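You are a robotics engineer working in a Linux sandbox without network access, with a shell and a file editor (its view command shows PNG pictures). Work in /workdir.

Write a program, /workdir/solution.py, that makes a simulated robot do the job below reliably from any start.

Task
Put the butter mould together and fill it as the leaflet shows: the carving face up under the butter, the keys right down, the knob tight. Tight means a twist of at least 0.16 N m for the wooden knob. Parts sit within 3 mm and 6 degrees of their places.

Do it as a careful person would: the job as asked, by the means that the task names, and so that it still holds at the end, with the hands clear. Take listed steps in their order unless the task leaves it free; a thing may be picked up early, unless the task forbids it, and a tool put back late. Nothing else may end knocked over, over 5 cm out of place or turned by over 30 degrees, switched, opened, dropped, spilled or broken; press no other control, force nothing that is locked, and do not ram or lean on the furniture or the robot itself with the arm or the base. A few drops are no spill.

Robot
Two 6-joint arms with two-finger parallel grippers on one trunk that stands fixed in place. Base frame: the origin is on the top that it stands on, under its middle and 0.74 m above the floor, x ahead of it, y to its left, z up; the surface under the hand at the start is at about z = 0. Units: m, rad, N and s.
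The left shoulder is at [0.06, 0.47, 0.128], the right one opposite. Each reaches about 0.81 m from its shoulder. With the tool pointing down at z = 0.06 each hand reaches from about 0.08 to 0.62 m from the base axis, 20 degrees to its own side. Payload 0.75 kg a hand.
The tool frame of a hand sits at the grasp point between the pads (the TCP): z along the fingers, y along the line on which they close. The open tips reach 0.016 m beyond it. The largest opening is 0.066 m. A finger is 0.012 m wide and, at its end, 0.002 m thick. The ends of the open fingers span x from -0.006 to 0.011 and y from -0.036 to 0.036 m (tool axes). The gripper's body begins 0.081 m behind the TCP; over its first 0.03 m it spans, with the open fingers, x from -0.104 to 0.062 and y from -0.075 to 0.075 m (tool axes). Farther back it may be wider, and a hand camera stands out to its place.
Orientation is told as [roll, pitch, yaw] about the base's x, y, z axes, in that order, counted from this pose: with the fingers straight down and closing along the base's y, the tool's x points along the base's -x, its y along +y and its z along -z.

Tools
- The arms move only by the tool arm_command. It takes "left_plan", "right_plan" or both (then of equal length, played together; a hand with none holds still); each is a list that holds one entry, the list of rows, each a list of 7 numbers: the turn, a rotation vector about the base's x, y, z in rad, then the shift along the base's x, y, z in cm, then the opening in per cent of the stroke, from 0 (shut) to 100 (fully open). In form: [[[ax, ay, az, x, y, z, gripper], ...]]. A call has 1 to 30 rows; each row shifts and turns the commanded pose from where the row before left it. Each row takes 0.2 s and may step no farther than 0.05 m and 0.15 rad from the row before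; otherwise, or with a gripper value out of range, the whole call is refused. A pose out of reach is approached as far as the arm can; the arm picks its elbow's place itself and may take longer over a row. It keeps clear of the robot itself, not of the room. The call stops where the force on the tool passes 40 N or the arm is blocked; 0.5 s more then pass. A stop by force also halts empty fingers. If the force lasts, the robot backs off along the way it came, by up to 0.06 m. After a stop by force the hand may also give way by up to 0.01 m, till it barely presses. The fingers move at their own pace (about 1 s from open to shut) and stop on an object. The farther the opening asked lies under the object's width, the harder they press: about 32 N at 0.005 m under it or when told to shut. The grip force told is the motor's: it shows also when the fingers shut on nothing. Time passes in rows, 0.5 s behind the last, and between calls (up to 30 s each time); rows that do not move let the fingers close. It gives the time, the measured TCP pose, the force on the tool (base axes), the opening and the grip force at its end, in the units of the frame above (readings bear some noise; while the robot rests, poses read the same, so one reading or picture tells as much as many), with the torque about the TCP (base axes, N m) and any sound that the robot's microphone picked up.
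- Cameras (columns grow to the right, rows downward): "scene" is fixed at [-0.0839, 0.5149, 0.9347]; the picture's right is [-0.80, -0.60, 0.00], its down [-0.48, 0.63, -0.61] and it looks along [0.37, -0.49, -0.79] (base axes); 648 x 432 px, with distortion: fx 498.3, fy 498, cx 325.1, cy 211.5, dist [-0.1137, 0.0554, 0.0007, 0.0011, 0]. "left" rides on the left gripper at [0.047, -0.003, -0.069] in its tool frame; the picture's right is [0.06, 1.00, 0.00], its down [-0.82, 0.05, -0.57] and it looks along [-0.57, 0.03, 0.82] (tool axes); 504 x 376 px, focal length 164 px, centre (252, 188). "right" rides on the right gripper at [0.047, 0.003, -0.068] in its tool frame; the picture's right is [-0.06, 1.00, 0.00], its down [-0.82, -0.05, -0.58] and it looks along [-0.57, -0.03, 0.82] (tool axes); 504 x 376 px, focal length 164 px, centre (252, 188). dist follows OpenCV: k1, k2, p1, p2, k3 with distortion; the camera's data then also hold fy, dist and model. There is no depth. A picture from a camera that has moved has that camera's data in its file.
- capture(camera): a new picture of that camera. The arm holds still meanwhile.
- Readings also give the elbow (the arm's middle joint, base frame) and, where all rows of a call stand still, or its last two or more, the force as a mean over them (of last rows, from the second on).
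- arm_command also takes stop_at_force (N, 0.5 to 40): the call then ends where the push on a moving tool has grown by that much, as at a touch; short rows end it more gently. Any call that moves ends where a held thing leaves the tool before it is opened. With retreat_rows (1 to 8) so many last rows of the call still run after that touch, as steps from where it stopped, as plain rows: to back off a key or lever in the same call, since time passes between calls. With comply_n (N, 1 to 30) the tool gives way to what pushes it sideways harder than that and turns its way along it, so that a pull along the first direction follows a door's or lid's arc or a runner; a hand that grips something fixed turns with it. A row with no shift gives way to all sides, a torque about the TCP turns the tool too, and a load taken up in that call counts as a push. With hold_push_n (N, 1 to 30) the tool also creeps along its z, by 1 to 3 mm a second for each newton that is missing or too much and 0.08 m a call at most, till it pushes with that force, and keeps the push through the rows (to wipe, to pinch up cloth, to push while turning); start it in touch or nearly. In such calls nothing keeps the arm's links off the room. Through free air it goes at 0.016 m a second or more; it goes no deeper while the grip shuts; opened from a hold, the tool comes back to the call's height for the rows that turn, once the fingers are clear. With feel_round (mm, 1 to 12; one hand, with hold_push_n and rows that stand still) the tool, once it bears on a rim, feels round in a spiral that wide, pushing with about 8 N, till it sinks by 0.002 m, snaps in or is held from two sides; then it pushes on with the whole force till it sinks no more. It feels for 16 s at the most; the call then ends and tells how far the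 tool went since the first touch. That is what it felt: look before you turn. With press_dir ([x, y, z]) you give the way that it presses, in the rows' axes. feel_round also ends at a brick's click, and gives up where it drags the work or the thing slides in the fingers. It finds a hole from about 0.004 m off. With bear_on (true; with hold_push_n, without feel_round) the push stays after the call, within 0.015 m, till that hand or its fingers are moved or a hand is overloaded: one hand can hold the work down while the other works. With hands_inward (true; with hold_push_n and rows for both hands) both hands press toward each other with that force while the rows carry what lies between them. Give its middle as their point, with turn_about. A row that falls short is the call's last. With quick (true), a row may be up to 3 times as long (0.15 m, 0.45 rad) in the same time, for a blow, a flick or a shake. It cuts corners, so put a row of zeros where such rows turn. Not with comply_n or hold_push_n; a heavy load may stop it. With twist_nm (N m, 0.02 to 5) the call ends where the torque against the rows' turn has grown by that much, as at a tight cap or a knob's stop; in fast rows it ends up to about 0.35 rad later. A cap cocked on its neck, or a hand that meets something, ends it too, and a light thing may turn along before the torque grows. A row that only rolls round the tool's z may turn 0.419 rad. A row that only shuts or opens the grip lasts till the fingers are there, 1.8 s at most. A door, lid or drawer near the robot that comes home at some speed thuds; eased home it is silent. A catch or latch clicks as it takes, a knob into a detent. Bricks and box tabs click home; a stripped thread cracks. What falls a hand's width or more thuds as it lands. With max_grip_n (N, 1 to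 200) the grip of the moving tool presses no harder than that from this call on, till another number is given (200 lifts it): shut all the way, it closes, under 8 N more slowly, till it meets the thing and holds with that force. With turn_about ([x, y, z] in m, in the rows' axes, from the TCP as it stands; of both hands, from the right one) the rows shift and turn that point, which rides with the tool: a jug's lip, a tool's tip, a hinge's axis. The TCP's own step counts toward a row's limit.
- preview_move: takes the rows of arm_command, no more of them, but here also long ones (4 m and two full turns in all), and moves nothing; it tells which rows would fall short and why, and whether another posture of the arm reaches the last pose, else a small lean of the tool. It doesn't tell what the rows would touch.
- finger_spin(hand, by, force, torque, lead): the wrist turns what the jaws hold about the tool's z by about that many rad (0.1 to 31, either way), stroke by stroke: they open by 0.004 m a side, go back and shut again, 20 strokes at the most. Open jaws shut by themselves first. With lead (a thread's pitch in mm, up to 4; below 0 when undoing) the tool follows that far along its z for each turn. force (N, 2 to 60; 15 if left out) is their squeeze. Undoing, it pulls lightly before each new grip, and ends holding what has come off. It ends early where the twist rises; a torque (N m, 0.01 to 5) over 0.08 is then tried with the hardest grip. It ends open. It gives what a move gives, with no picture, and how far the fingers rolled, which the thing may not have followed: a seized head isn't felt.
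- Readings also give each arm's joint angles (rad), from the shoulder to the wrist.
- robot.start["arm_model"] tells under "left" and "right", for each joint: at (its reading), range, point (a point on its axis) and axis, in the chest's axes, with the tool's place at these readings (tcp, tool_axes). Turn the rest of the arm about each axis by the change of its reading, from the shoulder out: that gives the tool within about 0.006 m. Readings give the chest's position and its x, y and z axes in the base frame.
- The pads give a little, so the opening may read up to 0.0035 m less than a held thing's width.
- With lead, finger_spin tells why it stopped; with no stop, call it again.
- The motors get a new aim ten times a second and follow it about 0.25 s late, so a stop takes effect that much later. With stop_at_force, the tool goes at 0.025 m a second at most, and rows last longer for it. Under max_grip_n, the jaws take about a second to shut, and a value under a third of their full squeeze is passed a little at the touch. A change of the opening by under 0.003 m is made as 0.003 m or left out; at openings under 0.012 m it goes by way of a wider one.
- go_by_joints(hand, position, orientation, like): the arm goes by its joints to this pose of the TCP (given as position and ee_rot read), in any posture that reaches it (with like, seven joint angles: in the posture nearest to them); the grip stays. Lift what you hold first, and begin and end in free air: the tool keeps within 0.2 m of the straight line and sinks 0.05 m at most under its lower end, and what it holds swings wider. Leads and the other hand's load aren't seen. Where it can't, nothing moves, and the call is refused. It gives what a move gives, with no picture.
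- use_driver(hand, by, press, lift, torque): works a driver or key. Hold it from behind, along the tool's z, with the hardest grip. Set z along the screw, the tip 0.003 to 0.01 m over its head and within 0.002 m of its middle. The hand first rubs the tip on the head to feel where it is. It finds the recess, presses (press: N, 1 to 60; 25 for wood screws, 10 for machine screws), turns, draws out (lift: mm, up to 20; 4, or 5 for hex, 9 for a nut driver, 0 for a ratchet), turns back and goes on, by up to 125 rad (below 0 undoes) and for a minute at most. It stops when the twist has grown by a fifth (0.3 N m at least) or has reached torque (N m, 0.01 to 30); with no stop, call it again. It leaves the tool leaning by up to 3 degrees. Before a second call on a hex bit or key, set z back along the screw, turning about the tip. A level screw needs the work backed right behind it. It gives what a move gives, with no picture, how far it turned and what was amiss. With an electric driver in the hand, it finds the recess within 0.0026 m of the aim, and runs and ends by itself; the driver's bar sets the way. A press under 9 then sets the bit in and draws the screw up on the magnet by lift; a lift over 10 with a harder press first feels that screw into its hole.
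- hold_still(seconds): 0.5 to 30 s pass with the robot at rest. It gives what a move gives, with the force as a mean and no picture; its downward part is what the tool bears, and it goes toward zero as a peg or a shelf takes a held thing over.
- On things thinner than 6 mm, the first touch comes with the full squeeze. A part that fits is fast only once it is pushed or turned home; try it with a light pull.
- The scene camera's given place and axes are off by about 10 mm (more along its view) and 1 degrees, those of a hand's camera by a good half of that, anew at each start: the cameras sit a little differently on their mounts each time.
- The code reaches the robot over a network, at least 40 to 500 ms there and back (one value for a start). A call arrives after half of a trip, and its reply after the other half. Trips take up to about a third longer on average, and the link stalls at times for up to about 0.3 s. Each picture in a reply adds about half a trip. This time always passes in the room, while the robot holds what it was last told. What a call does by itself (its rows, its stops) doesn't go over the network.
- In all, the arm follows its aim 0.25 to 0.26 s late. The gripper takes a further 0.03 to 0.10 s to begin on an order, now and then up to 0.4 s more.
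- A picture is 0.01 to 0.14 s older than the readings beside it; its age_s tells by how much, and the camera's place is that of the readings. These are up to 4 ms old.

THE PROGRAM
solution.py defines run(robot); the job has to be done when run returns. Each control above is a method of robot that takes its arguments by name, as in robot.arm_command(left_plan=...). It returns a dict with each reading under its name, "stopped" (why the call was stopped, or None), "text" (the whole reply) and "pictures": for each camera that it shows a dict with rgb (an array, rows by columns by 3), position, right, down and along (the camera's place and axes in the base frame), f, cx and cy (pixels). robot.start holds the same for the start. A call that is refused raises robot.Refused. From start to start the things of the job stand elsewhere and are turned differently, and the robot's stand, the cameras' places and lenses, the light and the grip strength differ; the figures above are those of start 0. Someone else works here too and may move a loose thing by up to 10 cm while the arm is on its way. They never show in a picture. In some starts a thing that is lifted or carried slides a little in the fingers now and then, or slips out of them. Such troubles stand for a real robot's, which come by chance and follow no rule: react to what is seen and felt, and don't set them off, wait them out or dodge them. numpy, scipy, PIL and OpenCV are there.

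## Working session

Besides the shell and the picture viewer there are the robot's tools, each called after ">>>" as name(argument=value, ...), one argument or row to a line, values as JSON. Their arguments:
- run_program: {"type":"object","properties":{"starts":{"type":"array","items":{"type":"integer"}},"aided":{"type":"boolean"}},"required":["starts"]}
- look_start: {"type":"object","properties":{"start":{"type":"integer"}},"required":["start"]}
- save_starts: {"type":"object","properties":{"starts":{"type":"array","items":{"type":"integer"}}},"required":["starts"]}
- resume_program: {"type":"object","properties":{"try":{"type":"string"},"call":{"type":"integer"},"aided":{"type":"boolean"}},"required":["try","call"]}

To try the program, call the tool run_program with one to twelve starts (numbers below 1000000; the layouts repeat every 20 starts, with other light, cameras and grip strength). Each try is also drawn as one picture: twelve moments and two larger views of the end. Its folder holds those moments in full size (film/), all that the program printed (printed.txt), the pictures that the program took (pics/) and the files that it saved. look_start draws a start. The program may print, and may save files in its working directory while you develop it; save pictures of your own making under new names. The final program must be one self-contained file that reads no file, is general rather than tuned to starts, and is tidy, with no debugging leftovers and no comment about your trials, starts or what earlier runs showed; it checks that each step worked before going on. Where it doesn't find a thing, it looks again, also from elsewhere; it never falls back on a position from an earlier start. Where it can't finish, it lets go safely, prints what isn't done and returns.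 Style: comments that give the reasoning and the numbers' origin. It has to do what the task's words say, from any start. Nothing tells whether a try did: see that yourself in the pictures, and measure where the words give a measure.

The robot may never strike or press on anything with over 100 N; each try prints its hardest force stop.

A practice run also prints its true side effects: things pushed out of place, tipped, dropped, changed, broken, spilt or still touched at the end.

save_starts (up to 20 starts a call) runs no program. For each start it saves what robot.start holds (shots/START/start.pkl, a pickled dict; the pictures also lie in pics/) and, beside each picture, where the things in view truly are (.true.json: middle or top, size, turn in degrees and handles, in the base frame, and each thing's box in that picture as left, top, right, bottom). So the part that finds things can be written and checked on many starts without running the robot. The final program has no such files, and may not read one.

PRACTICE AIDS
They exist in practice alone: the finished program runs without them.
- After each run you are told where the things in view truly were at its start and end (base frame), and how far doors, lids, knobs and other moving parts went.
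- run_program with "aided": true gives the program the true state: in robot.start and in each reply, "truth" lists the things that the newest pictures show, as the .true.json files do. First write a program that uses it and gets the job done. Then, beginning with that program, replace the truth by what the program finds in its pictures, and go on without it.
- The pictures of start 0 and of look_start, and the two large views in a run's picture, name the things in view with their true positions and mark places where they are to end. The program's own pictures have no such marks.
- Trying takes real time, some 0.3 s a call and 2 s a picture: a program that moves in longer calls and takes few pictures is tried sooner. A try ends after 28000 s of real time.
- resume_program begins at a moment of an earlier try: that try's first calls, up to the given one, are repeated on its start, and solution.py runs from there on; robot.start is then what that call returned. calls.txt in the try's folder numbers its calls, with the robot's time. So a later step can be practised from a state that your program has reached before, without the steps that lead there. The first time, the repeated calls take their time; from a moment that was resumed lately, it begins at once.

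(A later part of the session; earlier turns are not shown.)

```bash
cd /workdir && cat dev/g_hand.py
```

```text
# ---------------------------------------------------------------- the arms

class Trouble(Exception):
    """A step has not worked."""


class Hand:
    """An arm with its gripper and camera. Its methods take true poses, not those that the robot tells.

    The told ones are off by several mm and degrees. Offsets of the six joints, of the arm's base and
    of the camera on its mount explain that to about 0.3 mm; they are learnt from every picture.
    """
    # Friction holds each joint till its aim is about this far ahead (rad; measured by reversing them).
    PLAY = np.array([2.5, 16, 8, 3.5, 4, 2.5]) * 1e-3
    CARRY = 0.19  # at this height of the tool, any load clears the mould
    JOINT_DOUBT = np.diag(np.r_[np.array([2, 1, 1, 3, 2.5, 1.5]) * DEG, np.array([12, 12, 5]) * MM] ** 2)

    def __init__(self, robot, side):
        self.robot, self.side = robot, side
        self.sign = 1 if side == "left" else -1
        self.chain = Chain(robot.start, side)
        self.errors = np.zeros(15)  # joints, base, mount
        self.doubt = block_diag(self.JOINT_DOUBT, spread(7, 0.8))
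        self.leftover = np.zeros(6)  # what the newest picture showed beyond the errors
        self.sag = np.zeros(6)  # how far the joints rest from their aim, friction aside
        self.opening = STROKE
        self.load, self.hold = None, None  # the body in the fingers, and its pose in the tool's frame
        self._read(robot.start)
        self.aim = self.q
        self.lenses = [inv(self.chain.forward(self.q)[0]) @ View(robot.start["pictures"][side]).told]

    # ------------------------------------------------------------ where the hand is

    def _read(self, reply):
        told = pose(reply[self.side + "_position"],
                    Rotation.from_euler("xyz", reply[self.side + "_ee_rot"]).as_matrix() @ DOWN)
        # The joints' own readings are rounded more coarsely than the pose.
        self.q = self._joints(told, np.array(reply[self.side + "_joint angles"])[Chain.USED])
        self.width = reply[self.side + "_grip_width"]

    def _joints(self, told, near):
        q = self.chain.inverse(told, near)
        return near if q is None else q

    @property
    def lens(self):
        """The camera's told pose in the tool's frame."""
        first = self.lenses[0]
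        return nudged(first, np.median([gap(T, first) for T in self.lenses], axis=0))

    @property
    def mount(self):
        """The camera's true pose in the tool's frame."""
        return nudged(self.lens, self.errors[9:])

    def tool(self, q):
        return shifted(self.chain.forward(q + self.errors[:6])[0], self.errors[6:9])

    @property
    def T(self):
        return nudged(self.tool(self.q), self.leftover)

    def solve(self, T, near=None):
        """The joint readings at which the tool is at T, or None if the arm cannot work there."""
        target = shifted(nudged(T, -self.leftover), -self.errors[6:9])
        if near is None:
            out = target[:3, 3] - 0.2 * target[:3, 2] - self.chain.point[1]
            heading = np.arctan2(out[1], out[0])
            near = np.array([heading * self.chain.axis[0, 2], 0.2, 1.3, 0, 1.5, 0])
            twist = (inv(self.chain.forward(near)[0]) @ target)[:2, 0]
            near[5] = np.arctan2(twist[1], twist[0]) * np.sign(self.chain.axis[5] @ self.chain.tool[:3, 2])
        q = self.chain.inverse(target, near + self.errors[:6])
        if q is None:
            return None
        q = wrap(q - self.errors[:6])
        inside = np.all((q > self.chain.range[:, 0] + 0.03) & (q < self.chain.range[:, 1] - 0.03))
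        # With the elbow or the wrist almost straight, small steps need large turns of the joints.
        return q if inside and q[2] > 0.3 and q[4] > 0.2 else None

    # ------------------------------------------------------------ moving

    def _follow(self, path, rest=3, **options):
        """Leads the joints through path. The rows of rest let the soft arm catch up."""
        rows, last = [], self.chain.forward(self.aim)[0]
        for q in path:
            self.aim = q + self.sag + self.PLAY * np.tanh((q - self.q) / 0.004)
            T = self.chain.forward(self.aim)[0]
            step = gap(T, last)
            parts = int(max(norm(step[:3]) / 0.048, norm(step[3:]) / 0.145)) + 1
            rows += [np.r_[step[3:], 100 * step[:3]] / parts] * parts
            last = T
        self._send(rows + [np.zeros(6)] * rest, **options)
        ahead = self.aim - self.q - self.sag
        self.sag = self.sag + ahead - np.clip(ahead, -self.PLAY, self.PLAY)

    def _send(self, rows, **options):
        rows = [[*map(float, row), float(100 * self.opening / STROKE)] for row in rows]
        for i in range(0, len(rows), 30):
            reply = self.robot.arm_command(**{self.side + "_plan": [rows[i:i + 30]]}, **options)
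            self._read(reply)
            if reply["stopped"]:
                self.aim = self.q
                raise Trouble(f"the {self.side} arm was stopped: {reply['stopped']}")

    def _reach(self, T, near=None):
        q = self.solve(T, near)
        if q is None:
            raise Trouble(f"the {self.side} arm cannot reach {T[:3, 3].round(2)}")
        return q

    def raised(self, q, height):
        """q with the shoulder lifted till the tool is at least that high, which never leaves the reach."""
        q = q.copy()
        for _ in range(3):
            q[1] += max(height - self.tool(q)[2, 3], 0) / self.chain.forward(q)[1][2, 1]
        return q

    def travel(self, T):
        """Rises, swings over joint by joint and sinks to T; the way up from both ends must be clear."""
        goal = self._reach(T)
        stops = [self.q, self.raised(self.q, self.CARRY), self.raised(goal, self.CARRY), goal]
        path = []
        for leg, (a, b) in enumerate(zip(stops, stops[1:])):
            count = int(max(norm(gap(self.tool(a), self.tool(b))[:3]) / 0.025, np.abs(b - a).max() / 0.11)) + 2
            for share in (1 - np.cos(np.pi * np.arange(1, count + 1) / count)) / 2:
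                if norm(b - a) > 1e-3:
                    path.append(self.raised(a + share * (b - a), self.CARRY if leg == 1 else 0))
        self._follow(path)

    def move(self, T, pace=0.012, rest=2, **options):
        """Goes straight to T, by about pace in each row."""
        here, step = self.T, gap(T, self.T)
        count = int(max(norm(step[:3]) / pace, norm(step[3:]) / 0.1)) + 1
        path = [self.q]
        for i in range(count):
            path.append(self._reach(nudged(here, step * (i + 1) / count), path[-1]))
        self._follow(path[1:], rest, **options)

    def miss(self, T):
        """How far the load's foot, or else the fingertips, still have to go till the tool is at T."""
        point = self.hold[:3, 3] if self.load else TIP
        return apply(T, point) - apply(self.T, point)

    def _step(self, T):
        # Going a little short keeps a joint from overshooting and having to come back through its play.
        self._follow([self.q + 0.8 * (self._reach(T, self.q) - self.q)], rest=1)

    def trim(self, T, slack, rounds=8):
        """Closes in on T till it is missed by less than slack (mm sideways, mm in height)."""
        for _ in range(rounds):
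            miss = self.miss(T) / MM
            if norm(miss[:2]) < slack[0] and abs(miss[2]) < slack[1]:
                return True
            self._step(T)
        return False

    def feed(self, T, way, stride=2 * MM, give=7 * MM):
        """Creeps along way to T and keeps on that line. Returns how far short of T it was held up.

        The force readings drown in friction, but the soft arm yields about 1 mm for each newton:
        a touch shows as steps that get nowhere, and give limits the push.
        """
        sag, lost = self.sag, 0.0
        left = self.miss(T) @ way
        for _ in range(int(3 * left / stride) + 12):
            if left < 0.4 * MM or lost > give:
                break
            step = min(stride, left + 0.5 * MM)
            self._step(shifted(T, (step - left) * way))
            gained, left = left - self.miss(T) @ way, self.miss(T) @ way
            lost = max(lost + 0.8 * step - gained, 0) if gained < 0.3 * step else 0.0
            sag = sag if lost else self.sag
        self.sag = sag  # what the touch has added is no sag
        return left

    def grip(self, opening, **options):
        self.opening = min(opening, STROKE)
        self._send([np.zeros(6)] * 2, **options)

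    # ------------------------------------------------------------ seeing

    def fingers(self, T, width, shapes=FINGERS):
        return [Body(shape, T @ pose(Y * s * width / 2)) for s, shape in zip((-1, 1), shapes)]

    def capture(self):
        view = View(self.robot.capture(camera=self.side)["pictures"][self.side])
        self.lenses.append(inv(self.chain.forward(self.q)[0]) @ view.told)
        # The arm creeps on after a move, so the picture's own pose is the newer reading.
        view.q = self.q = self._joints(view.told @ inv(self.lens), self.q)
        view.width = self.width
        return view

    def mask(self, view, load=False):
        """Marks where the fingers, and with load also what they hold, hide the room."""
        tool = view.T @ inv(self.mount)
        near = self.fingers(tool, view.width) + ([Body(self.load.shape, tool @ self.hold)] if load else [])
        view.blind = view.covered(near)
        view.blind[318:] = True  # the fingers' carriage

    def find_mount(self, views):
        """Finds how the camera sits, from where it sees the open fingers."""
        # The room changes from picture to picture, so the brightest of each pixel leaves only them dark.
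        grey = np.sort([v.rgb.mean(2) for v in views], axis=0)[-2].clip(0, 110)
        view = copy.copy(views[0])
        view.load(np.dstack([grey] * 3))
        view.T, doubt = self.lens, self.doubt[9:, 9:]
        tips = self.fingers(np.eye(4), view.width, FINGERTIPS)
        doubt = best_fit(view, doubt, [view], tips, 24, guesses=scatter(view.T, doubt, 7))[1]
        self.errors[9:], self.doubt[9:, 9:] = gap(view.T, self.lens), doubt + spread(0.4, 0.15)

    def expect(self, view):
        """Puts the view where the errors say it is. Returns how it depends on them, and its covariance."""
        tool, J = self.chain.forward(view.q + self.errors[:6])
        view.T = shifted(tool, self.errors[6:9]) @ self.mount
        J[:3] += np.cross(J[3:].T, tool[:3, :3] @ self.mount[:3, 3]).T
        H = np.c_[J, np.eye(6, 3), np.kron(np.eye(2), tool[:3, :3])]
        return H, H @ self.doubt @ H.T + spread(0.5, 0.15)

    def learn(self, view, doubt):
        """Corrects the errors by the view's fitted pose, which has this covariance (a Kalman step)."""
        seen = view.T
        H, expected = self.expect(view)
        gain = self.doubt @ H.T @ np.linalg.inv(expected)
        self.errors = self.errors + gain @ gap(seen, view.T)
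        self.doubt = self.doubt - gain @ (expected - doubt) @ gain.T
        # The errors drift with posture and load, so old pictures must slowly lose their say.
        self.doubt[:9, :9] += self.JOINT_DOUBT * 0.015 ** 2
        view.T = seen
        self.trust(view)

    def trust(self, view):
        """Takes the view's fitted pose as the truth for the moves that follow."""
        self.leftover = gap(view.T @ inv(self.mount), self.tool(view.q))
```

```bash
cd /workdir && cat dev/g_vision.py
```

```text
# ---------------------------------------------------------------- fitting shapes to pictures

class View:
    """A hand camera's picture; T is the camera's pose (right, down, along), which fits refine."""

    def __init__(self, picture):
        self.f, self.centre = picture["f"], np.array([picture["cx"], picture["cy"]]) - 0.5
        axes = np.array([picture["right"], picture["down"], picture["along"]]).T
        self.T = self.told = pose(picture["position"], Rotation.from_matrix(axes).as_matrix())
        self.load(np.asarray(picture["rgb"]))

    def load(self, rgb):
        self.rgb, self.size = rgb, np.array(rgb.shape[1::-1])
        self.blind = np.zeros(rgb.shape[:2], bool)  # where the fingers are
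        # Wood on wood differs more in hue than in brightness, so the hue counts extra.
        mix = np.array([[1 / 3, 1 / 3, 1 / 3], [0.9, -0.9, 0], [0.45, 0.45, -0.9]], np.float32)
        colour = cv2.GaussianBlur(rgb.astype(np.float32) @ mix.T, (0, 0), 0.7)
        self.gx = cv2.Scharr(colour, cv2.CV_32F, 1, 0) / 32
        self.gy = cv2.Scharr(colour, cv2.CV_32F, 0, 1) / 32

    def project(self, points):
        local = (points - self.T[:3, 3]) @ self.T[:3, :3]
        depth = np.maximum(local[..., 2:], 1e-4)
        return self.f * local[..., :2] / depth + self.centre, local[..., 2]

    def rays(self, uv):
        return np.c_[(uv - self.centre) / self.f, np.ones(len(uv))] @ self.T[:3, :3].T

    def shows(self, uv, depth):
        inside = (depth > 0.015) & np.all((uv > 3) & (uv < self.size - 4), axis=-1)
        pixel = np.where(inside[..., None], uv + 0.5, 0).astype(int)
        return inside & ~self.blind[pixel[..., 1], pixel[..., 0]]

    def covered(self, bodies):
        """Which pixels look at one of these bodies, which are close to the camera."""
        v, u = np.mgrid[1:self.size[1]:3, 1:self.size[0]:3]
        eye, rays = self.T[:3, 3], self.rays(np.c_[u.ravel(), v.ravel()])
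        hidden = np.any([body.hides(eye, eye + 0.3 * rays) for body in bodies], axis=0)
        hidden = cv2.resize(hidden.reshape(u.shape).astype(np.float32), tuple(self.size)) > 0.3
        return cv2.dilate(hidden.astype(np.uint8), np.ones((3, 3))) > 0

    def contrast(self, uv, normal):
        """The colour's slope across the edges, less a part of its slope along them."""
        where = uv.astype(np.float32)
        gx, gy = (cv2.remap(g, where, None, cv2.INTER_LINEAR) for g in (self.gx, self.gy))
        nx, ny = normal[..., :1], normal[..., 1:]
        across, along = gx * nx + gy * ny, gy * nx - gx * ny
        return np.sqrt(np.maximum((across ** 2).sum(-1) - (along ** 2).sum(-1), 0))


class Edges:
    """The edge points of a body that a view shows, about `spacing` pixels apart."""

    def __init__(self, view, body, others=(), spacing=2.5):
        self.view, self.body = view, body
        s, eye = body.shape, view.T[:3, 3]
        to_eye = apply(inv(body.T), eye) - s.points
        front1, front2 = (s.n1 * to_eye).sum(1) > 0, (s.n2 * to_eye).sum(1) > 0
        index = np.flatnonzero((front1 != front2) | (front1 & s.crease))
        uv, depth = view.project(apply(body.T, s.points[index]))
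        step = view.project(apply(body.T, s.points[index] + s.steps[index]))[0] - uv
        shown = view.shows(uv, depth)
        length = np.cumsum(np.linalg.norm(step, axis=1) * shown)
        keep = np.flatnonzero(shown & (np.diff(np.floor(length / spacing), prepend=0) > 0))
        for other in (body, *others):
            if len(keep):
                keep = keep[~other.hides(eye, apply(body.T, s.points[index[keep]]))]
        self.index, self.uv = index[keep], uv[keep]
        self.local = s.points[self.index]
        self.normal = unit(step[keep] @ np.array([[0.0, 1], [-1, 0]]))
        self.outline = (front1 != front2)[self.index]

    def __len__(self):
        return len(self.index)

    def search(self, reach):
        """Notes up to four places across each edge point where the picture has an edge."""
        offsets = np.arange(-reach - 1, reach + 1.1, 0.5)
        uv = self.uv[:, None] + offsets[:, None] * self.normal[:, None]
        c = self.view.contrast(uv, self.normal[:, None])
        before, peak, after = c[:, :-2], c[:, 1:-1], c[:, 2:]
        is_peak = (peak > before) & (peak >= after) & self.view.shows(uv[:, 1:-1], np.ones(peak.shape))
        place = offsets[1:-1] + 0.25 * (after - before) / np.maximum(2 * peak - before - after, 1e-6)
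        # Grain and noise give slopes of 1 to 2 grey levels a pixel, true edges 4 and more.
        weight = is_peak * peak ** 2 / (peak ** 2 + 4.0 ** 2) * (1 + peak / 20)
        best = np.argsort(-weight, axis=1)[:, :4]
        self.found, self.weight = (np.take_along_axis(a, best, 1) for a in (place, weight))

    def misses(self, sigma):
        """For each point: how far (px) the picture's edge lies off, and how surely it is that edge."""
        world = apply(self.body.T, self.local)
        uv, depth = self.view.project(world)
        off = self.found - ((uv - self.uv) * self.normal).sum(1)[:, None]
        share = self.weight * np.exp(-0.5 * (off / sigma) ** 2)
        total = share.sum(1) + 1e-9
        # How the point moves along its normal as it is shifted in the base frame.
        lean = -((uv - self.view.centre) * self.normal).sum(1)
        slope = np.c_[self.view.f * self.normal, lean] / depth[:, None] @ self.view.T[:3, :3].T
        return (share * off).sum(1) / total, total / (total + 0.2), slope, world


def support(views, bodies, hiding=(), few=10):
    """The share of the bodies' edge points that have an edge of the picture within about a pixel."""
    sure = [np.zeros(few)]  # a few points prove nothing
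    for view in views:
        for body in bodies:
            edges = Edges(view, body, [o for o in (*bodies, *hiding) if o is not body])
            if len(edges):
                edges.search(2)
                sure.append(edges.misses(0.8)[1])
    return float(np.concatenate(sure).mean())


def fit(views, bodies, free, reach=6, hiding=(), guess=None):
    """Moves the free views and bodies till the bodies' edges lie on those of the pictures.

    free maps each to the covariance of its present pose. reach is how far off (px) the edges may
    lie. guess may map some to another pose to set out from. Returns the new covariances.
    """
    slot = {item: slice(6 * i, 6 * i + 6) for i, item in enumerate(free)}
    start = {item: item.T for item in free}
    prior = block_diag(*map(np.linalg.inv, free.values()))
    for item, T in (guess or {}).items():
        item.T = T
    for reach in np.geomspace(max(reach, 2), 2, int(np.log2(max(reach, 2)) + 0.5)):
        seen = [Edges(v, b, [o for o in (*bodies, *hiding) if o is not b], max(2.5, reach / 2))
                for v in views for b in bodies if v in free or b in free]
        seen = [e for e in seen if len(e)]
        for e in seen:
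            e.search(reach)
        for sigma in np.geomspace(reach / 2, max(0.5, reach / 5), 4).repeat(2):
            H = prior.copy()
            g = prior @ np.concatenate([gap(start[item], item.T) for item in free])
            for e in seen:
                off, sure, slope, world = e.misses(sigma)
                J = np.zeros((len(e), len(prior)))
                for item, sign in ((e.body, 1), (e.view, -1)):
                    if item in slot:
                        J[:, slot[item]] = sign * np.c_[slope, np.cross(world - item.T[:3, 3], slope)]
                # Neighbouring points share their errors, so each counts as twice as noisy.
                weighted = J.T * (sure / (2 * sigma) ** 2)
                H += weighted @ J
                g += weighted @ off
            step = np.linalg.solve(H, g)
            for item in free:
                item.T = nudged(item.T, step[slot[item]])
    covariance = np.linalg.inv(H)
    return {item: covariance[slot[item], slot[item]] for item in free}


def best_fit(item, doubt, views, bodies, reach, hiding=(), guesses=()):
    """Fits one view or body from its present pose and from each guess. Returns support and covariance."""
    start, tries = item.T, []
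    for T in (start, *guesses):
        item.T = start
        after = fit(views, bodies, {item: doubt}, reach, hiding, {item: T})[item]
        tries.append((support(views, bodies, hiding), item.T, after))
    score, item.T, after = max(tries, key=lambda t: t[0])
    return score, after


def scatter(T, doubt, count):
    """Poses round T that are as widely spread as this covariance says."""
    return [nudged(T, step) for step in np.random.default_rng(0).multivariate_normal(np.zeros(6), doubt, count)]


def likely_poses(shape, views, centre, radius, z, yaws, count, known=()):
    """The best upright poses of a shape within radius of centre, by how its level rims match edges.

    The pictures are laid onto the level of each rim, where only things of that height line up in all.
    The places of the known bodies are left out.
    """
    cell, turns = 2 * MM, 12
    is_rim = (np.abs(shape.n1[:, 2]) > 0.6) != (np.abs(shape.n2[:, 2]) > 0.6)
    is_mark = (shape.n1 == shape.n2).all(1)
    rim = np.flatnonzero((is_rim | is_mark) & (np.abs(shape.steps[:, 2]) < 1e-9))
    rim = rim[::max(1, len(rim) // 150)]
    margin = int(np.linalg.norm(shape.points[:, :2], axis=1).max() / cell) + 2
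    inner = int(radius / cell)
    axis = np.arange(-inner - margin, inner + margin + 1) * cell
    evidence = {}
    for level in np.unique(shape.points[rim, 2].round(4)):
        ground = np.dstack(np.broadcast_arrays(centre[0] + axis[:, None], centre[1] + axis, z + level))
        total, weight = np.full((turns, *ground.shape[:2]), 0.1), 1.0
        for view in views:
            uv, depth = view.project(ground)
            shown = cv2.erode(view.shows(uv, depth).astype(np.uint8), np.ones((5, 5)))
            along_x, along_y = (view.project(ground + d * MM)[0] - uv for d in (X, Y))
            weight = weight + shown
            for k, angle in enumerate(np.arange(turns) * np.pi / turns):
                way = np.cos(angle) * along_x + np.sin(angle) * along_y
                c = view.contrast(uv, unit(way[..., ::-1] * [1, -1] + 1e-9))
                total[k] += cv2.dilate(c ** 2 / (c ** 2 + 6.0 ** 2), np.ones((3, 3))) * shown
        # Clutter has edges of all directions, so those that stand out from the others count most.
        evidence[level] = ((total - 0.5 * total.mean(0)) / weight).astype(np.float32)
    scores = np.zeros((len(yaws), 2 * inner + 1, 2 * inner + 1), np.float32)
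    for score, yaw in zip(scores, yaws):
        for point, step in zip(apply(pose(yaw=yaw), shape.points[rim]), shape.steps[rim]):
            k = round((np.arctan2(step[1], step[0]) + yaw) * turns / np.pi) % turns
            i, j = margin + np.round(point[:2] / cell).astype(int)
            score += evidence[point[2].round(4)][k, i:i + len(score), j:j + len(score)]
    places = ground[margin:-margin, margin:-margin].reshape(-1, 3) * [1, 1, 0] + Z * (z + 16 * MM)
    for body in known:
        scores[:, body.depth(places).reshape(scores.shape[1:]) > -5 * MM] = -np.inf
    poses = []
    for _ in range(count):
        k, i, j = np.unravel_index(scores.argmax(), scores.shape)
        poses.append(pose([centre[0] + (i - inner) * cell, centre[1] + (j - inner) * cell, z], yaw=yaws[k]))
        scores[:, max(i - 5, 0):i + 6, max(j - 5, 0):j + 6] = -np.inf
    return poses
```

```bash
cd /workdir && cat dev/g_bench.py dev/g_job.py
```

```text
# ---------------------------------------------------------------- where everything is

STANDING = spread([4, 4, 0.01], [0.01, 0.01, 3])  # a thing that stands flat at a known height
LYING = spread([5, 5, 3], [1.5, 1.5, 5])  # a loose thing, which may also rest on a tray's edge
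MATCH = 0.5  # right fits have a support of 0.6 to 0.9, wrong ones under 0.4
TRAY_TOP = 10 * MM
# From these places a hand sees the plinth (the first two) and all of its own tray: how far ahead of
# the plinth and to the hand's own side of it, how high, and the tool's yaw and lean toward the middle.
OUTLOOKS = [(-0.02, 0.09, 0.21, 0, 20), (0, 0.10, 0.19, -90, 10), (0.025, 0.28, 0.19, -90, 0),
            (-0.065, 0.25, 0.20, 0, 0), (0.055, 0.23, 0.19, 0, 5), (0, 0.19, 0.19, 90, 10),
            (0.065, 0.42, 0.19, 0, 0), (0.025, 0.46, 0.19, -90, 0), (-0.065, 0.44, 0.20, 0, 0)]
MIDDLE = np.array([0.33, 0, 0])  # of the space that both arms reach


class Bench:
    """The things on the table, and the hands whose cameras keep track of them."""

    def __init__(self, robot):
        self.left, self.right = self.hands = Hand(robot, "left"), Hand(robot, "right")
        self.bodies = []

    def add(self, shape, T, name):
        self.bodies.append(Body(shape, T, name))
        return self.bodies[-1]

    def register(self, hand, view, unsure=(), guesses=()):
        """Finds the view's true pose from the things that it shows, and lets the hand learn from it."""
        known = [b for b in self.bodies if b not in unsure and b is not hand.load]
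        expected = hand.expect(view)[1]
        told, sigma = view.T, np.sqrt(np.diag(expected))
        reach = min(3 + 2.5 * view.f * (sigma[3:].max() + sigma[:3].max() / 0.2), 24)
        guesses = [*guesses, *scatter(told, expected, 5 * (reach > 12))]
        view.score, doubt = best_fit(view, expected, [view], known, reach, unsure, guesses)
        if view.score < MATCH:
            view.T = told
            return False
        hand.learn(view, doubt)
        return True

    def find(self, shape, views, centre, radius, yaws, levels, doubt=LYING, ignore=None):
        """The best match for a shape that runs into no known thing, with its support."""
        others = [b for b in self.bodies if b is not ignore]
        best = 0.0, None
        for z in levels:
            for T in likely_poses(shape, views, centre, radius, z, yaws, 3, others):
                body = Body(shape, T)
                fit(views, [body], {body: doubt}, 5, others)
                if all(clearance(body, other) > -4 * MM for other in others):
                    best = max(best, (support(views, [body], others), body.T), key=lambda t: t[0])
            if best[0] > 0.7:
                break
        return best

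    def park(self, hand):
        hand.travel(pose([0.26, hand.sign * 0.47, 0.22], DOWN))

    def glance(self, hand, centre, outlook):
        ahead, aside, height, yaw, lean = outlook
        R = rot(X * -hand.sign * lean * DEG) @ rot(Z * hand.sign * yaw * DEG) @ DOWN
        hand.travel(pose([centre[0] + ahead, centre[1] + hand.sign * aside, height], R))
        view = hand.capture()
        hand.mask(view)
        return view

    def spot_plinth(self, hand, views):
        """The first fix, made while a camera may lean 6 degrees more than told.

        Returns the support, the plinth's pose, the view that showed it best and that view's pose.
        """
        best = 0.0, None
        for view in views:
            expected = hand.expect(view)[1]
            told = view.T
            for roll, pitch in np.ndindex(3, 3):
                view.T = leaning = nudged(told, np.array([0, 0, 0, roll - 1, pitch - 1, 0]) * 4 * DEG)
                body = Body(PLINTH, likely_poses(PLINTH, [view], MIDDLE, 0.2, 0, np.arange(-15, 16, 3) * DEG, 1)[0])
                view.T = told
                fit([view], [body], {view: expected, body: STANDING * 10 ** 2}, 12, guess={view: leaning})
                best = max(best, (support([view], [body], few=60), body.T, view, view.T), key=lambda t: t[0])
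            if best[0] > 0.66:  # all of the outline and both slots
                break
        return best

    def survey(self):
        """Finds the plinth roughly, then has each hand look over its half of the table."""
        for hand in self.hands:
            self.park(hand)
        for first in self.hands:
            score, T = self.spot_plinth(first, (self.glance(first, MIDDLE, o) for o in OUTLOOKS[:3]))[:2]
            if score > 0.57:
                break
            self.park(first)
        else:
            raise Trouble("the plinth was not found")
        views = {}
        for hand in sorted(self.hands, key=lambda h: h is not first):
            views[hand] = [self.glance(hand, T[:3, 3], outlook) for outlook in OUTLOOKS]
            self.park(hand)
        self.map_table(views)

    def map_table(self, views):
        for hand in self.hands:
            hand.find_mount(views[hand])
            for view in views[hand]:
                hand.mask(view)
        first_doubt = {hand: hand.doubt.copy() for hand in self.hands}
        fixes = [self.spot_plinth(hand, views[hand][:4]) for hand in self.hands]
        self.plinth = self.add(PLINTH, max(fixes, key=lambda t: t[0])[1], "plinth")
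        for hand, (_, T, view, seen_from) in zip(self.hands, fixes):
            self.register(hand, view, guesses=[self.plinth.T @ inv(T) @ seen_from])
        self.mould = [self.plinth]
        self.trays = []
        for hand, shape in zip(self.hands, (MOULD_TRAY, BUTTER_TRAY)):
            good = [v for v in views[hand][:5] if self.register(hand, v)]
            score, T = self.find(shape, good, apply(self.plinth.T, hand.sign * 0.3 * Y), 0.1,
                                 yaw_of(self.plinth.T) + np.arange(-10, 11) * DEG, [0], STANDING)
            if score < 0.4:
                raise Trouble(f"the {hand.side} tray was not found")
            self.trays.append(self.add(shape, T, "tray"))
        self.sides = [self.add(SIDE_BOARD, self.trays[0].T @ pose(np.r_[p, 10] * MM), "side board") for p in RAILS]
        self.keys = [self.add(KEY, self.trays[1].T @ pose(np.r_[p, 10] * MM), "key") for p in HOLDERS]
        self.leaflet = Body(LEAFLET, self.plinth.T @ pose(0.2 * X), "leaflet")
        every = views[self.left] + views[self.right]
        for second in (False, True):
            for hand in self.hands:
                hand.doubt = first_doubt[hand].copy() if second else hand.doubt
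                for view in views[hand]:
                    self.register(hand, view)
            good = [v for v in every if v.score >= MATCH]
            fit(good, self.bodies, {**{v: spread(1, 0.3) for v in good}, **{b: STANDING for b in self.bodies[1:]}}, 4)
            if not second:
                self.find_loose(views)
        fit(good, [self.leaflet], {self.leaflet: spread([10, 20, 0.01], [0.01, 0.01, 2])}, 16, self.bodies)

    def find_loose(self, views):
        found = []
        for name, shape, side in (("end board", END_BOARD, 0), ("end board", END_BOARD, 0), ("carved block", BLOCK, 0),
                                  ("butter", BUTTER, 1), ("presser", PRESSER, 1), ("knob", KNOB, 1)):
            good = [v for v in views[self.hands[side]] if v.score >= MATCH]
            score, T = self.find(shape, good, self.trays[side].T[:3, 3], 0.26, yaws_of(shape), (TRAY_TOP, 0))
            found.append(self.add(shape, T, name))
            found[-1].score = score
        *self.ends, self.block, self.butter, self.presser, self.knob = found

    def look(self, hand, focus=None, anchors=()):
        """Takes a picture and updates the hand's pose, its load's, and those of the bodies in focus.

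        focus maps these to their covariances. anchors are the bodies that the next move must fit.
        """
        focus, load = focus or {}, hand.load
        view = hand.capture()
        hand.mask(view)
        if load:
            hand.expect(view)
            load.T = view.T @ inv(hand.mount) @ hand.hold
            load.score = best_fit(load, spread([0.5, 2, 2], [3, 1, 1], load.T[:3, :3]), [view], [load], 6)[0]
            seen = inv(view.T) @ load.T
            hand.hold = hand.mount @ seen
            hand.mask(view, load=True)
        self.register(hand, view, unsure=list(focus))
        others = [b for b in self.bodies if b is not load]
        for body, doubt in focus.items():
            body.score = best_fit(body, doubt, [view], [body], 6, [b for b in others if b is not body])[0]
        if anchors:
            fit([view], anchors, {view: spread(0.7, 0.2)}, 3, [b for b in others if b not in anchors])
            hand.trust(view)
        if load:
            hand.hold, load.T = hand.mount @ seen, view.T @ seen
        return view


def yaws_of(shape):
    return [0.0] if shape is KNOB else np.arange(-90, 90, 4) * DEG


# ---------------------------------------------------------------- the job

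class Grasp:
    """How a part is taken, across its x: the width there and the fingertips' height on it (mm).

    camera gives the cost of the camera's place along the part's y (mm), for the sake of a good view.
    """

    def __init__(self, width, height, opening, camera, force=200):
        self.width, self.height, self.opening = width * MM, height * MM, opening * MM
        self.camera, self.force = camera, force

    def pose(self, flip, tilt):
        R = rot(X * tilt) @ rot(Z * flip * np.pi / 2) @ DOWN
        return pose(Z * self.height - R @ TIP, R)


def aside(y):
    return max(55 - abs(y), 0) / 10


def overhead(y):
    return max(abs(y) - 5, 0) / 10


GRASPS = {END_BOARD: Grasp(56, 58, 66, aside), BLOCK: Grasp(54.6, 5, 66, lambda y: 0),
          SIDE_BOARD: Grasp(12, 47, 30, overhead), KEY: Grasp(19, 60, 36, aside),
          BUTTER: Grasp(52, 28, 66, aside, 4.5), PRESSER: Grasp(22, 22, 40, aside), KNOB: Grasp(36, 21, 54, aside)}


def back(T, distance):
    """The tool's pose T, drawn back along the fingers."""
    return T @ pose(-distance * Z)


class Job(Bench):
    STANDOFF = 0.06

    def place(self, x, y, z, yaw=0.0):
        """A pose on the plinth: mm from the middle of its top."""
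        return self.plinth.T @ pose(np.array([x, y, z + 22]) * MM, yaw=yaw)

    # ------------------------------------------------------------ choosing a grasp

    def strain(self, hand, poses, opening, body):
        """A cost for going through these poses of the tool: infinite if one is out of reach or not clear."""
        cost, q = 0.0, None
        for T in poses:
            q = hand.solve(T, q)
            if q is None:
                return np.inf
            cost = max(cost, 20 * (0.75 - q[2]) + 0.0, 10 * (np.abs(q[[3, 5]]) - hand.chain.range[[3, 5], 1] + 0.3).max())
        gripper = [b for T in poses for b in (*hand.fingers(T, opening), Body(PALM, T))]
        room = min(clearance(a, b) for a in gripper for b in (*self.bodies, self.leaflet) if b is not body)
        return cost + max(8 - room / MM, 0) / 3 if room > 0 else np.inf

    def plan(self, hand, body, routes):
        """The best (cost, turn of the part's own axes, grasp, route) for taking it along one of the routes."""
        grasp, best = GRASPS[body.shape], (np.inf, None, None, None)
        options = [(grasp.pose(flip, tilt * DEG), (tilt / 30) ** 2) for flip in (-1, 1) for tilt in range(-45, 46, 5)]
        options = [(G, cost + grasp.camera((G @ hand.mount)[1, 3] / MM)) for G, cost in options]
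        for G, cost in sorted(options, key=lambda option: option[1]):
            if cost >= best[0]:
                break
            there, route = min(((self.strain(hand, [Q @ G for Q in route], grasp.width + 8 * MM, body), route)
                                for route in routes), key=lambda t: t[0])
            for turn in [0] if body.shape is KEY else [0, np.pi]:
                if cost + there < best[0]:
                    T = body.T @ pose(yaw=turn) @ G
                    here = self.strain(hand, [T, back(T, self.STANDOFF), shifted(T, 0.04 * Z)], grasp.opening, body)
                    best = min(best, (cost + there + here, turn, G, route), key=lambda t: t[0])
        return best

    # ------------------------------------------------------------ taking and leaving

    def pick(self, hand, body, routes):
        grasp = GRASPS[body.shape]
        cost, turn, G, route = self.plan(hand, body, routes)
        if cost == np.inf:
            raise Trouble(f"no way to take the {body.name}")
        body.T = body.T @ pose(yaw=turn)
        hand.opening = grasp.opening
        hand.travel(back(body.T @ G, self.STANDOFF))
        self.look(hand, {body: spread([2, 2, 0.7], [0.5, 0.5, 2])})
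        hand.move(back(body.T @ G, 0.025))
        self.look(hand, {body: spread([1, 1, 0.5], [0.3, 0.3, 1])})
        hand.trim(back(body.T @ G, 0.02), (1.5, 3))
        hand.move(body.T @ G, pace=0.006)
        hand.trim(body.T @ G, (0.7, 1.5))
        hand.grip(0, max_grip_n=grasp.force)
        hand.load, hand.hold = body, inv(hand.T) @ body.T
        hand.hold[1, 3] = 0
        hand.move(shifted(hand.T, 0.035 * Z), pace=0.006)
        self.look(hand)
        return route

    def release(self, hand):
        body = hand.load
        body.T = hand.T @ hand.hold
        hand.grip(hand.width + 10 * MM)
        hand.load = None

    # ------------------------------------------------------------ the leaflet's steps

    def set_end_board(self, side):
        hand, goal = self.left, self.place(0, side * SLOT_Y, -8)
        routes = [[goal, shifted(goal, 0.025 * Z)]]
        loose = [b for b in self.ends if b not in self.mould]
        body = min(loose, key=lambda b: self.plan(hand, b, routes)[0])
        self.pick(hand, body, routes)

        def above(height):
            return shifted(goal, height * MM * Z) @ inv(hand.hold)

        hand.travel(above(25))
        self.look(hand, anchors=self.mould)
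        hand.move(above(13), pace=0.006)
        hand.trim(above(12), (0.7, 1.5))
        self.look(hand, anchors=self.mould)
        hand.trim(above(11), (0.3, 2))
        short = hand.feed(above(-3), -Z)
        self.look(hand, anchors=self.mould)
        self.release(hand)
        self.mould.append(body)
        hand.move(back(hand.T, 0.05))
        self.look(hand, {body: spread(1, 1)}, anchors=[self.plinth])

    def steps(self):
        return [("survey", self.survey),
                ("far end board", lambda: self.set_end_board(-1)),
                ("near end board", lambda: self.set_end_board(1))]
```

```bash
cd /workdir && cat dev/x_dev.py dev/lib.py dev/show.py dev/build.py dev/x_id.py dev/t10.py
```

```text
# ---- development shim: logs, checkpoints
import pickle, io, os, time, traceback, json
CFG = json.load(open('/workdir/dev/cfg.json')) if os.path.exists('/workdir/dev/cfg.json') else {}
np.set_printoptions(linewidth=200, suppress=True, precision=2)
LOG = dict(views=[], lines=[], calls=0, truth=None, t=0, label='')
def note(*a):
    LOG['lines'].append(f"[{LOG['calls']} {LOG['t']:.0f}s] " + ' '.join(str(x) for x in a))
class Proxy:
    def __init__(s, robot): s.r = robot; s.start = robot.start; s.Refused = robot.Refused
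    def __getattr__(s, name):
        def call(**k):
            try: r = getattr(s.r, name)(**k)
            except s.r.Refused as e: note('REFUSED', name, e); raise
            LOG['calls'] += 1; LOG['t'] = r.get('t', LOG['t']); LOG['reply'] = r
            if r.get('truth') is not None: LOG['truth'] = r['truth']
            if r.get('stopped'): note('STOPPED', name, r['stopped'])
            if r.get('sound') or 'ound' in r.get('text', '').replace('round', ''): note('SOUND', r.get('sound'), [l for l in r['text'].split('\n') if 'ound' in l])
            if name not in ('arm_command', 'capture'): note(name, k, r['text'][:700].replace('\n', ' | '))
            return r
        return call
def _names(): return {id(v): k for k, v in globals().items() if isinstance(v, (Shape, type)) and k[0] != '_' and (isinstance(v, Shape) or v.__module__ == __name__)}
def dumps(o):
    N = _names(); f = io.BytesIO()
    class P(pickle.Pickler):
        def persistent_id(s, x): return 'ROBOT' if isinstance(x, Proxy) else N.get(id(x))
    P(f).dump(o); return f.getvalue()
def loads(b, robot=None):
    class U(pickle.Unpickler):
        def persistent_load(s, k): return robot if k == 'ROBOT' else globals()[k]
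    return U(io.BytesIO(b)).load()
def rel(job, T):
    A = inv(job.plinth.T) @ T; R = A[:3, :3]
    if R[0, 0] < 0: R = R @ rot(Z * np.pi)
    return f'{A[:3, 3] / MM - [0, 0, 22]} {rotvec(R) / DEG}'
def wrap_method(cls, name, after):
    f = getattr(cls, name)
    def g(s, *a, **k):
        r = f(s, *a, **k); after(s, r, *a, **k); return r
    setattr(cls, name, g)
def keep(job, hand, view, tag=''):
    LOG['views'].append(dict(rgb=view.rgb, T=view.T, told=view.told, q=view.q, f=view.f, blind=np.packbits(view.blind), side=hand.side, width=view.width, call=LOG['calls'], label=LOG['label'] + tag,
        bodies=[(b.shape, b.T, b.name) for b in job.bodies], load=job.bodies.index(hand.load) if hand.load else None, hold=hand.hold, mount=hand.mount, lens=hand.lens, truth=LOG['truth']))
def _look(s, view, hand, focus=None, anchors=(), **k):
    keep(s, hand, view)
    o = f'look#{len(LOG["views"]) - 1} {view.score:.2f} left {hand.leftover * 1000}'
    if hand.load: o += f'\n      load {hand.load.score:.2f} at {rel(s, hand.load.T)} tips {apply(inv(hand.hold), TIP) / MM} {rotvec(hand.hold[:3, :3].T @ GRASPS[hand.load.shape].pose(np.sign(hand.hold[0, 1]) * -1, 0)[:3, :3].T) / DEG}'
    for b in focus or {}: o += f'\n      {b.name} {b.score:.2f} at {rel(s, b.T)}'
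    note(o)
def install():
    wrap_method(Bench, 'look', _look)
    wrap_method(Bench, 'glance', lambda s, v, hand, *a: keep(s, hand, v, ' glance'))
    wrap_method(Job, 'plan', lambda s, r, hand, body, *a, **k: note('plan', hand.side, body.name, f'{r[0]:.2f}', r[1], None if r[2] is None else f'z {r[2][:3, 2]} x {r[2][:3, 0]}'))
    for n in ('travel', 'move', 'trim', 'feed') + (('_step',) if CFG.get('steps') else ()):
        wrap_method(Hand, n, lambda s, r, T, *a, n=n, **k: note('   ' * (n == '_step') + n, s.side[0], s.miss(T) / MM, gap(T, s.T)[3:] / DEG, f'q2 {s.q[2]:.2f}', 'F', LOG['reply'].get(s.side + '_contact_force'), '' if r is None else r))
    wrap_method(Hand, 'grip', lambda s, r, o, **k: note('grip', o, '->', s.width, LOG['reply'].get(s.side + '_grasp_force')))
def run(robot):
    install(); robot = Proxy(robot); first = 0; checks = {}
    try:
        if CFG.get('resume'):
            old = pickle.load(open(f"/workdir/runs/{CFG['resume']}/checks.pkl", 'rb')); first = CFG['first']
            job = loads(old[first][1], robot); LOG['calls'] = old[first][0]
            checks = {k: v for k, v in old.items() if k < first}
        else:
            job = Job(robot)
        for i, (name, step) in enumerate(job.steps()):
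            if i < first: continue
            checks[i] = (LOG['calls'], dumps(job)); LOG['label'] = name
            if i >= CFG.get('last', 99): break
            note('=====', i, name); t = time.process_time(); step()
            print(i, name, 'from call', checks[i][0], 'to', LOG['calls'], f"t {LOG['t']:.0f} cpu {time.process_time() - t:.0f}")
            if i == 0:
                for b in job.bodies: note(b.name, rel(job, b.T), getattr(b, 'score', ''))
            checks[i + 1] = (LOG['calls'], dumps(job))
    except Exception:
        note(traceback.format_exc()); print(traceback.format_exc()[-600:])
    open('log.txt', 'w').write('\n'.join(LOG['lines']) + '\n'); open('views.pkl', 'wb').write(dumps(LOG['views'])); pickle.dump(checks, open('checks.pkl', 'wb'))
import pickle,sys,os
for _f in ('g_geom','g_shape','g_models','g_vision','g_hand','g_bench','g_job'):
  if os.path.exists(f'/workdir/dev/{_f}.py'):
    exec(compile(open(f'/workdir/dev/{_f}.py').read(),_f,'exec'))
from PIL import Image,ImageDraw
np.set_printoptions(linewidth=200,suppress=True,precision=2)
def truth_bodies(things):
    out=[]
    M={'mould plinth':PLINTH,'end board':END_BOARD,'side board':SIDE_BOARD,'walnut key':KEY,'carved block':BLOCK,'butter block':BUTTER,'presser plate':PRESSER,'wooden knob':KNOB,'mould board':MOULD_TRAY,'butter board':BUTTER_TRAY}
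    for t in things:
        if t['name'] in M:
            c=t['centre'];out.append(Body(M[t['name']],pose([c[0],c[1],t['foot_top_z'][0]],yaw=(t['yaw']+90)*DEG),t['name']))
    return out
def start_truth(s):
    import json
    return json.load(open(f'/workdir/shots/{s%20}/pics/000_scene.true.json'))['things']
def overlay(view,bodies,scale=2,crop=None,gamma=0.8,sp=2.5,blind=False):
    a=(255*(view.rgb/255.)**gamma).astype(np.uint8)
    if blind: a=np.where(view.blind[...,None],a//2+np.array([60,0,0],np.uint8),a)
    x0,y0,x1,y1=crop or (0,0,*view.size)
    im=Image.fromarray(a).crop((x0,y0,x1,y1)).resize((int((x1-x0)*scale),int((y1-y0)*scale)),Image.BICUBIC);d=ImageDraw.Draw(im)
    for b in bodies:
        e=Edges(view,b,[o for o in bodies if o is not b],sp)
        for (u,v) in (e.uv+0.5-[x0,y0])*scale: d.rectangle([u-0.5,v-0.5,u+0.5,v+0.5],fill=(0,255,255))
    return np.array(im)
def grid(ims,out='/workdir/pics/a.png',cols=2,labels=None):
    H=max(i.shape[0] for i in ims);W=max(i.shape[1] for i in ims)
    im=Image.new('RGB',(W*cols,H*((len(ims)+cols-1)//cols)))
    for i,a in enumerate(ims):
        p=Image.fromarray(a)
        if labels is not None: ImageDraw.Draw(p).text((4,4),str(labels[i]),fill=(255,255,0))
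        im.paste(p,((i%cols)*W,(i//cols)*H))
    im.save(out)
def dark_mask(v):
    g=cv2.GaussianBlur(v.rgb,(0,0),1.5).astype(int)
    m=((g.max(2)<75)&(g[...,0]-g[...,2]<12))|(g.max(2)<35)
    m=cv2.morphologyEx(m.astype(np.uint8),cv2.MORPH_OPEN,np.ones((7,7)))
    n,l=cv2.connectedComponents(m);keep=set(l[:,0])|set(l[:,-1])|set(l[-1]);keep.discard(0)
    return cv2.dilate(np.isin(l,list(keep)).astype(np.uint8),np.ones((7,7)))>0
def load_cams(runs=('007_start1','007_start15','007_start18')):
    out=[]
    for r in runs:
        P=pickle.load(open(f'/workdir/runs/{r}/cams.pkl','rb'));B=truth_bodies(start_truth(P['s']));V=[]
        for e in P['views']:
            v=View(e['pic']);v.T=e['T'];v.blind=dark_mask(v);v.hand=e['hand'];v.sharp=not(P['s']==18 and e['hand']=='left');V.append(v)
        out.append((B,V))
    return out
def ortho(items,o,a,b,ra,rb,px=6,top=6,lift=1.5,tick=10):
    """items: (view, body, all bodies); plane o+u*a+v*b in the body's frame (mm); seen from the side of a x b"""
    o,a,b=(np.array(t,float) for t in(o,a,b));n=np.cross(a,b)
    U,W=np.meshgrid(np.arange(ra[0],ra[1],1/px)+.5/px,np.arange(rb[1],rb[0],-1/px)-.5/px)
    L=(o+U[...,None]*a+W[...,None]*b)*MM;c=[]
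    for v,body,B in items:
        cen=apply(body.T,L.mean((0,1)));d=v.T[:3,3]-cen;cs=unit(d)@body.T[:3,:3]@n
        uv,dep=v.project(apply(body.T,L[::20,::20].reshape(-1,3)))
        if cs>0.25 and v.sharp and v.shows(uv,dep).mean()>0.6: c.append((cs**0.8/norm(d),v,body,B))
    c.sort(key=lambda t:-t[0]);acc=0;wt=1e-9
    for s,v,body,B in c[:top]:
        P=apply(body.T,L);uv,dep=v.project(P);im=cv2.remap(v.rgb.astype(np.float32),uv.astype(np.float32),None,cv2.INTER_CUBIC)
        w=v.shows(uv,dep).astype(np.float32);Ps=apply(body.T,L[::4,::4]+n*lift*MM);hid=np.zeros(Ps.shape[:2],bool)
        for ob in B:
            if ob.shape not in (MOULD_TRAY,BUTTER_TRAY) or body is ob: hid|=ob.hides(v.T[:3,3],Ps.reshape(-1,3)).reshape(hid.shape)
        w=w*(1.001-cv2.resize(hid.astype(np.float32),w.shape[::-1]))*s**4
        acc=acc+im*w[...,None];wt=wt+w
    im=np.clip(acc/wt[...,None],0,255);lo,hi=np.percentile(im,[0.5,99.5]);im=(255*np.clip((im-lo)/(hi-lo),0,1)**0.7).astype(np.uint8)
    p=Image.fromarray(im);d=ImageDraw.Draw(p)
    for u in range(int(np.ceil(ra[0]/tick))*tick,int(ra[1]),tick):
        d.text(((u-ra[0])*px+2,0),str(u),fill=(0,255,255))
        for w in range(int(np.ceil(rb[0]/tick))*tick,int(rb[1]),tick):
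            x,y=(u-ra[0])*px,(rb[1]-w)*px;d.line([x-2,y,x+2,y],fill=(0,255,255));d.line([x,y-2,x,y+2],fill=(0,255,255));d.text((0,y-5),str(w),fill=(0,255,255))
    return np.array(p)
class Fake:
    def __init__(s,start): s.start=start
def fake(s): return Fake(pickle.load(open(f'/workdir/shots/{s%20}/start.pkl','rb')))
def survey_data(run):
    P=pickle.load(open(f'/workdir/runs/{run}/log.pkl','rb'));H={s:Hand(Fake(P['start']),s) for s in('left','right')};V={'left':[],'right':[]}
    for e in P['log']:
        T=e['told'];v=View(dict(rgb=e['rgb'],f=e['f'],cx=252,cy=188,position=T[:3,3],right=T[:3,0],down=T[:3,1],along=T[:3,2]));v.q=e['q'];v.width=0.066;v.hand=H[e['side']];V[e['side']].append(v);H[e['side']].lenses=[e['lens']]
    return P,H,V
_src=open('/workdir/dev/x_dev.py').read()
exec(_src[_src.index('import pickle'):_src.index('def install')])
import glob
def rundir(run):
    run=str(run)
    return run if os.path.isdir(run) else (glob.glob(f'/workdir/runs/{run}')+glob.glob(f'/workdir/runs/{run}*'))[0]
def load_views(run):
    out=[]
    for e in loads(open(rundir(run)+'/views.pkl','rb').read()):
        T=e['told'];v=View(dict(rgb=e['rgb'],f=e['f'],cx=252,cy=188,position=T[:3,3],right=T[:3,0],down=T[:3,1],along=T[:3,2]))
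        v.T=e['T'];v.q=e['q'];v.width=e['width'];v.e=e;v.blind=np.unpackbits(e['blind']).reshape(v.blind.shape)>0
        v.bodies=[Body(*b) for b in e['bodies']];out.append(v)
    return out
def load_job(run,i): return loads(pickle.load(open(rundir(run)+'/checks.pkl','rb'))[i][1])
def finger_blind(v):
    h=Hand.__new__(Hand);h.lenses=[v.e['mount']];h.errors=np.zeros(15);h.mask(v)
def plot(series,w=640,h=260,title='',xy=False):
    im=Image.new('RGB',(w,h),'white');d=ImageDraw.Draw(im);cols=['red','blue','green','orange','purple','black']
    S=[(np.asarray(s[0],float),np.asarray(s[1],float)) if xy else (np.arange(len(s)),np.asarray(s,float)) for s in series]
    x0,x1=min(s[0].min() for s in S),max(s[0].max() for s in S);y0,y1=min(s[1].min() for s in S),max(s[1].max() for s in S)
    f=lambda x,y:(35+(x-x0)/(x1-x0+1e-9)*(w-45),h-15-(y-y0)/(y1-y0+1e-9)*(h-30))
    for y in np.linspace(y0,y1,5): d.line([f(x0,y),f(x1,y)],fill=(220,220,220));d.text((0,f(x0,y)[1]-5),f'{y:.1f}',fill='black')
    for x in np.linspace(x0,x1,5): d.text((f(x,y0)[0]-12,h-12),f'{x:.1f}',fill='black')
    for (x,y),c in zip(S,cols*5):
        P=[f(a,b) for a,b in zip(x,y)];d.line(P,fill=c)
        for p in P: d.rectangle([p[0]-1,p[1]-1,p[0]+1,p[1]+1],fill=c)
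    d.text((50,0),title,fill='black');return np.array(im)
exec(open('/workdir/dev/lib.py').read())
# show.py run idx,idx [scale] [crop x0,y0,x1,y1] [raw]
V=load_views(sys.argv[1]);idx=[int(i) for i in sys.argv[2].split(',')];sc=float(sys.argv[3]) if len(sys.argv)>3 else 1.3
crop=tuple(map(int,sys.argv[4].split(','))) if len(sys.argv)>4 and ',' in sys.argv[4] else None
ims=[];lab=[]
for i in idx:
    v=V[i];finger_blind(v)
    if 'both' in sys.argv: ims.append(overlay(v,[],sc,crop));lab.append('')
    ims.append(overlay(v,[] if 'raw' in sys.argv else v.bodies,sc,crop));lab.append(f"{i} {v.e['label']}")
grid(ims,cols=max(1,min(len(ims),int(1990//ims[0].shape[1]) if 'both' not in sys.argv else 2)),labels=lab)
import sys,os,json
parts=['g_geom','g_shape','g_models','g_vision','g_hand','g_bench','g_job']
s=''.join(open(f'/workdir/dev/{p}.py').read() for p in parts if os.path.exists(f'/workdir/dev/{p}.py'))
cfg={}
for a in sys.argv[1:]:
    if '=' in a:
        k,v=a.split('=');cfg[k]=int(v) if v.lstrip('-').isdigit() else v
    else: s+='\n\n'+open(f'/workdir/dev/{a}.py').read()
s=s.replace("CFG = json.load(open('/workdir/dev/cfg.json')) if os.path.exists('/workdir/dev/cfg.json') else {}",f'CFG = {cfg!r}')
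open('/workdir/solution.py','w').write(s);compile(s,'solution.py','exec');print(s.count('\n'),'lines')
import pickle
def run(robot):
    H=Hand(robot,'left'),Hand(robot,'right');log=[]
    for h in H:
        p=[0.26,h.sign*0.47,0.22];r=robot.go_by_joints(hand=h.side,position=p,orientation=[0,0,0]);h._read(r);h.aim=h.chain.inverse(pose(p,DOWN),h.q);h.PLAY=np.zeros(6)
        if h.sign>0: print(r['text'][:260].replace('\n',' | '))
    def raw(h,path,rest=1):
        h.sag=np.zeros(6);h._follow(path,rest);h.sag=np.zeros(6)
    for h in H:
        for x,y,z,yaw,tilt in((.26,.47,.15,0,0),(.3,.25,.15,-90,15),(.45,.3,.14,-60,0),(.335,.05,.14,-90,10),(.335,-.05,.14,-90,25),(.335,-.13,.14,-90,38),(.335,0,.14,90,30),(.2,.15,.14,0,0)):
            T=pose([x,h.sign*y,z],rot(X*-h.sign*tilt*DEG)@rot(Z*h.sign*yaw*DEG)@DOWN);h.sag=np.zeros(6);h.travel(shifted(T,0.03*Z));q0=h.solve(T)
            for sg in (np.ones(6),-np.ones(6),np.array([1,1,-1,1,-1,1]),-np.array([1,1,-1,1,-1,1])):
                raw(h,[q0-sg*0.05,q0-sg*0.05,q0-sg*0.05,q0-sg*0.04,q0-sg*0.03,q0-sg*0.02,q0-sg*0.01,q0])
                log.append(dict(side=h.side,aim=h.aim.copy(),q=h.q.copy(),sg=sg))
        h.sag=np.zeros(6);h.travel(pose([0.26,h.sign*0.47,0.22],DOWN))
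    pickle.dump((log,robot.start),open('log.pkl','wb'))
exec(open('/workdir/dev/lib.py').read())
import time
for run in sys.argv[1:]:
    s=int(run.split('start')[1]);V=[v for v in load_views(run) if 'glance' in v.e['label']][-18:];t=time.time()
    B=Job(fake(s));views={}
    for h in B.hands:
        views[h]=[v for v in V if v.e['side']==h.side];h.lenses=[views[h][-1].e['lens']]
        if run<'015': views[h]=[views[h][i] for i in (0,1,5,4,3,2,7,6,8)]
    try: B.map_table(views)
    except Trouble as e: print(s,e);continue
    TB=truth_bodies(start_truth(s));A=TB[0].T@inv(B.plinth.T)
    o=f'{s} {time.time()-t:.0f}s plinth {gap(B.plinth.T,TB[0].T)[[0,1,5]]*1000} views {np.min([v.score for v in V]):.2f} {np.median([v.score for v in V]):.2f} leaf {(A@B.leaflet.T)[:2,3]*1000-[0,TB[0].T[1,3]*1000]}\n  '
    for b in B.bodies[1:3]+B.bodies[-6:]:
        T=A@b.T;tb=min([t for t in TB if t.shape is b.shape],key=lambda t:norm(t.T[:3,3]-T[:3,3]));d=(T[:3,3]-tb.T[:3,3])*1000
        o+=f" {b.name[:4]} {getattr(b,'score',0):.2f} {d[0]:.1f},{d[1]:.1f},{d[2]:.1f},{wrap(yaw_of(T)-yaw_of(tb.T),np.pi)/DEG:.1f}°"
    print(o,flush=True)
```

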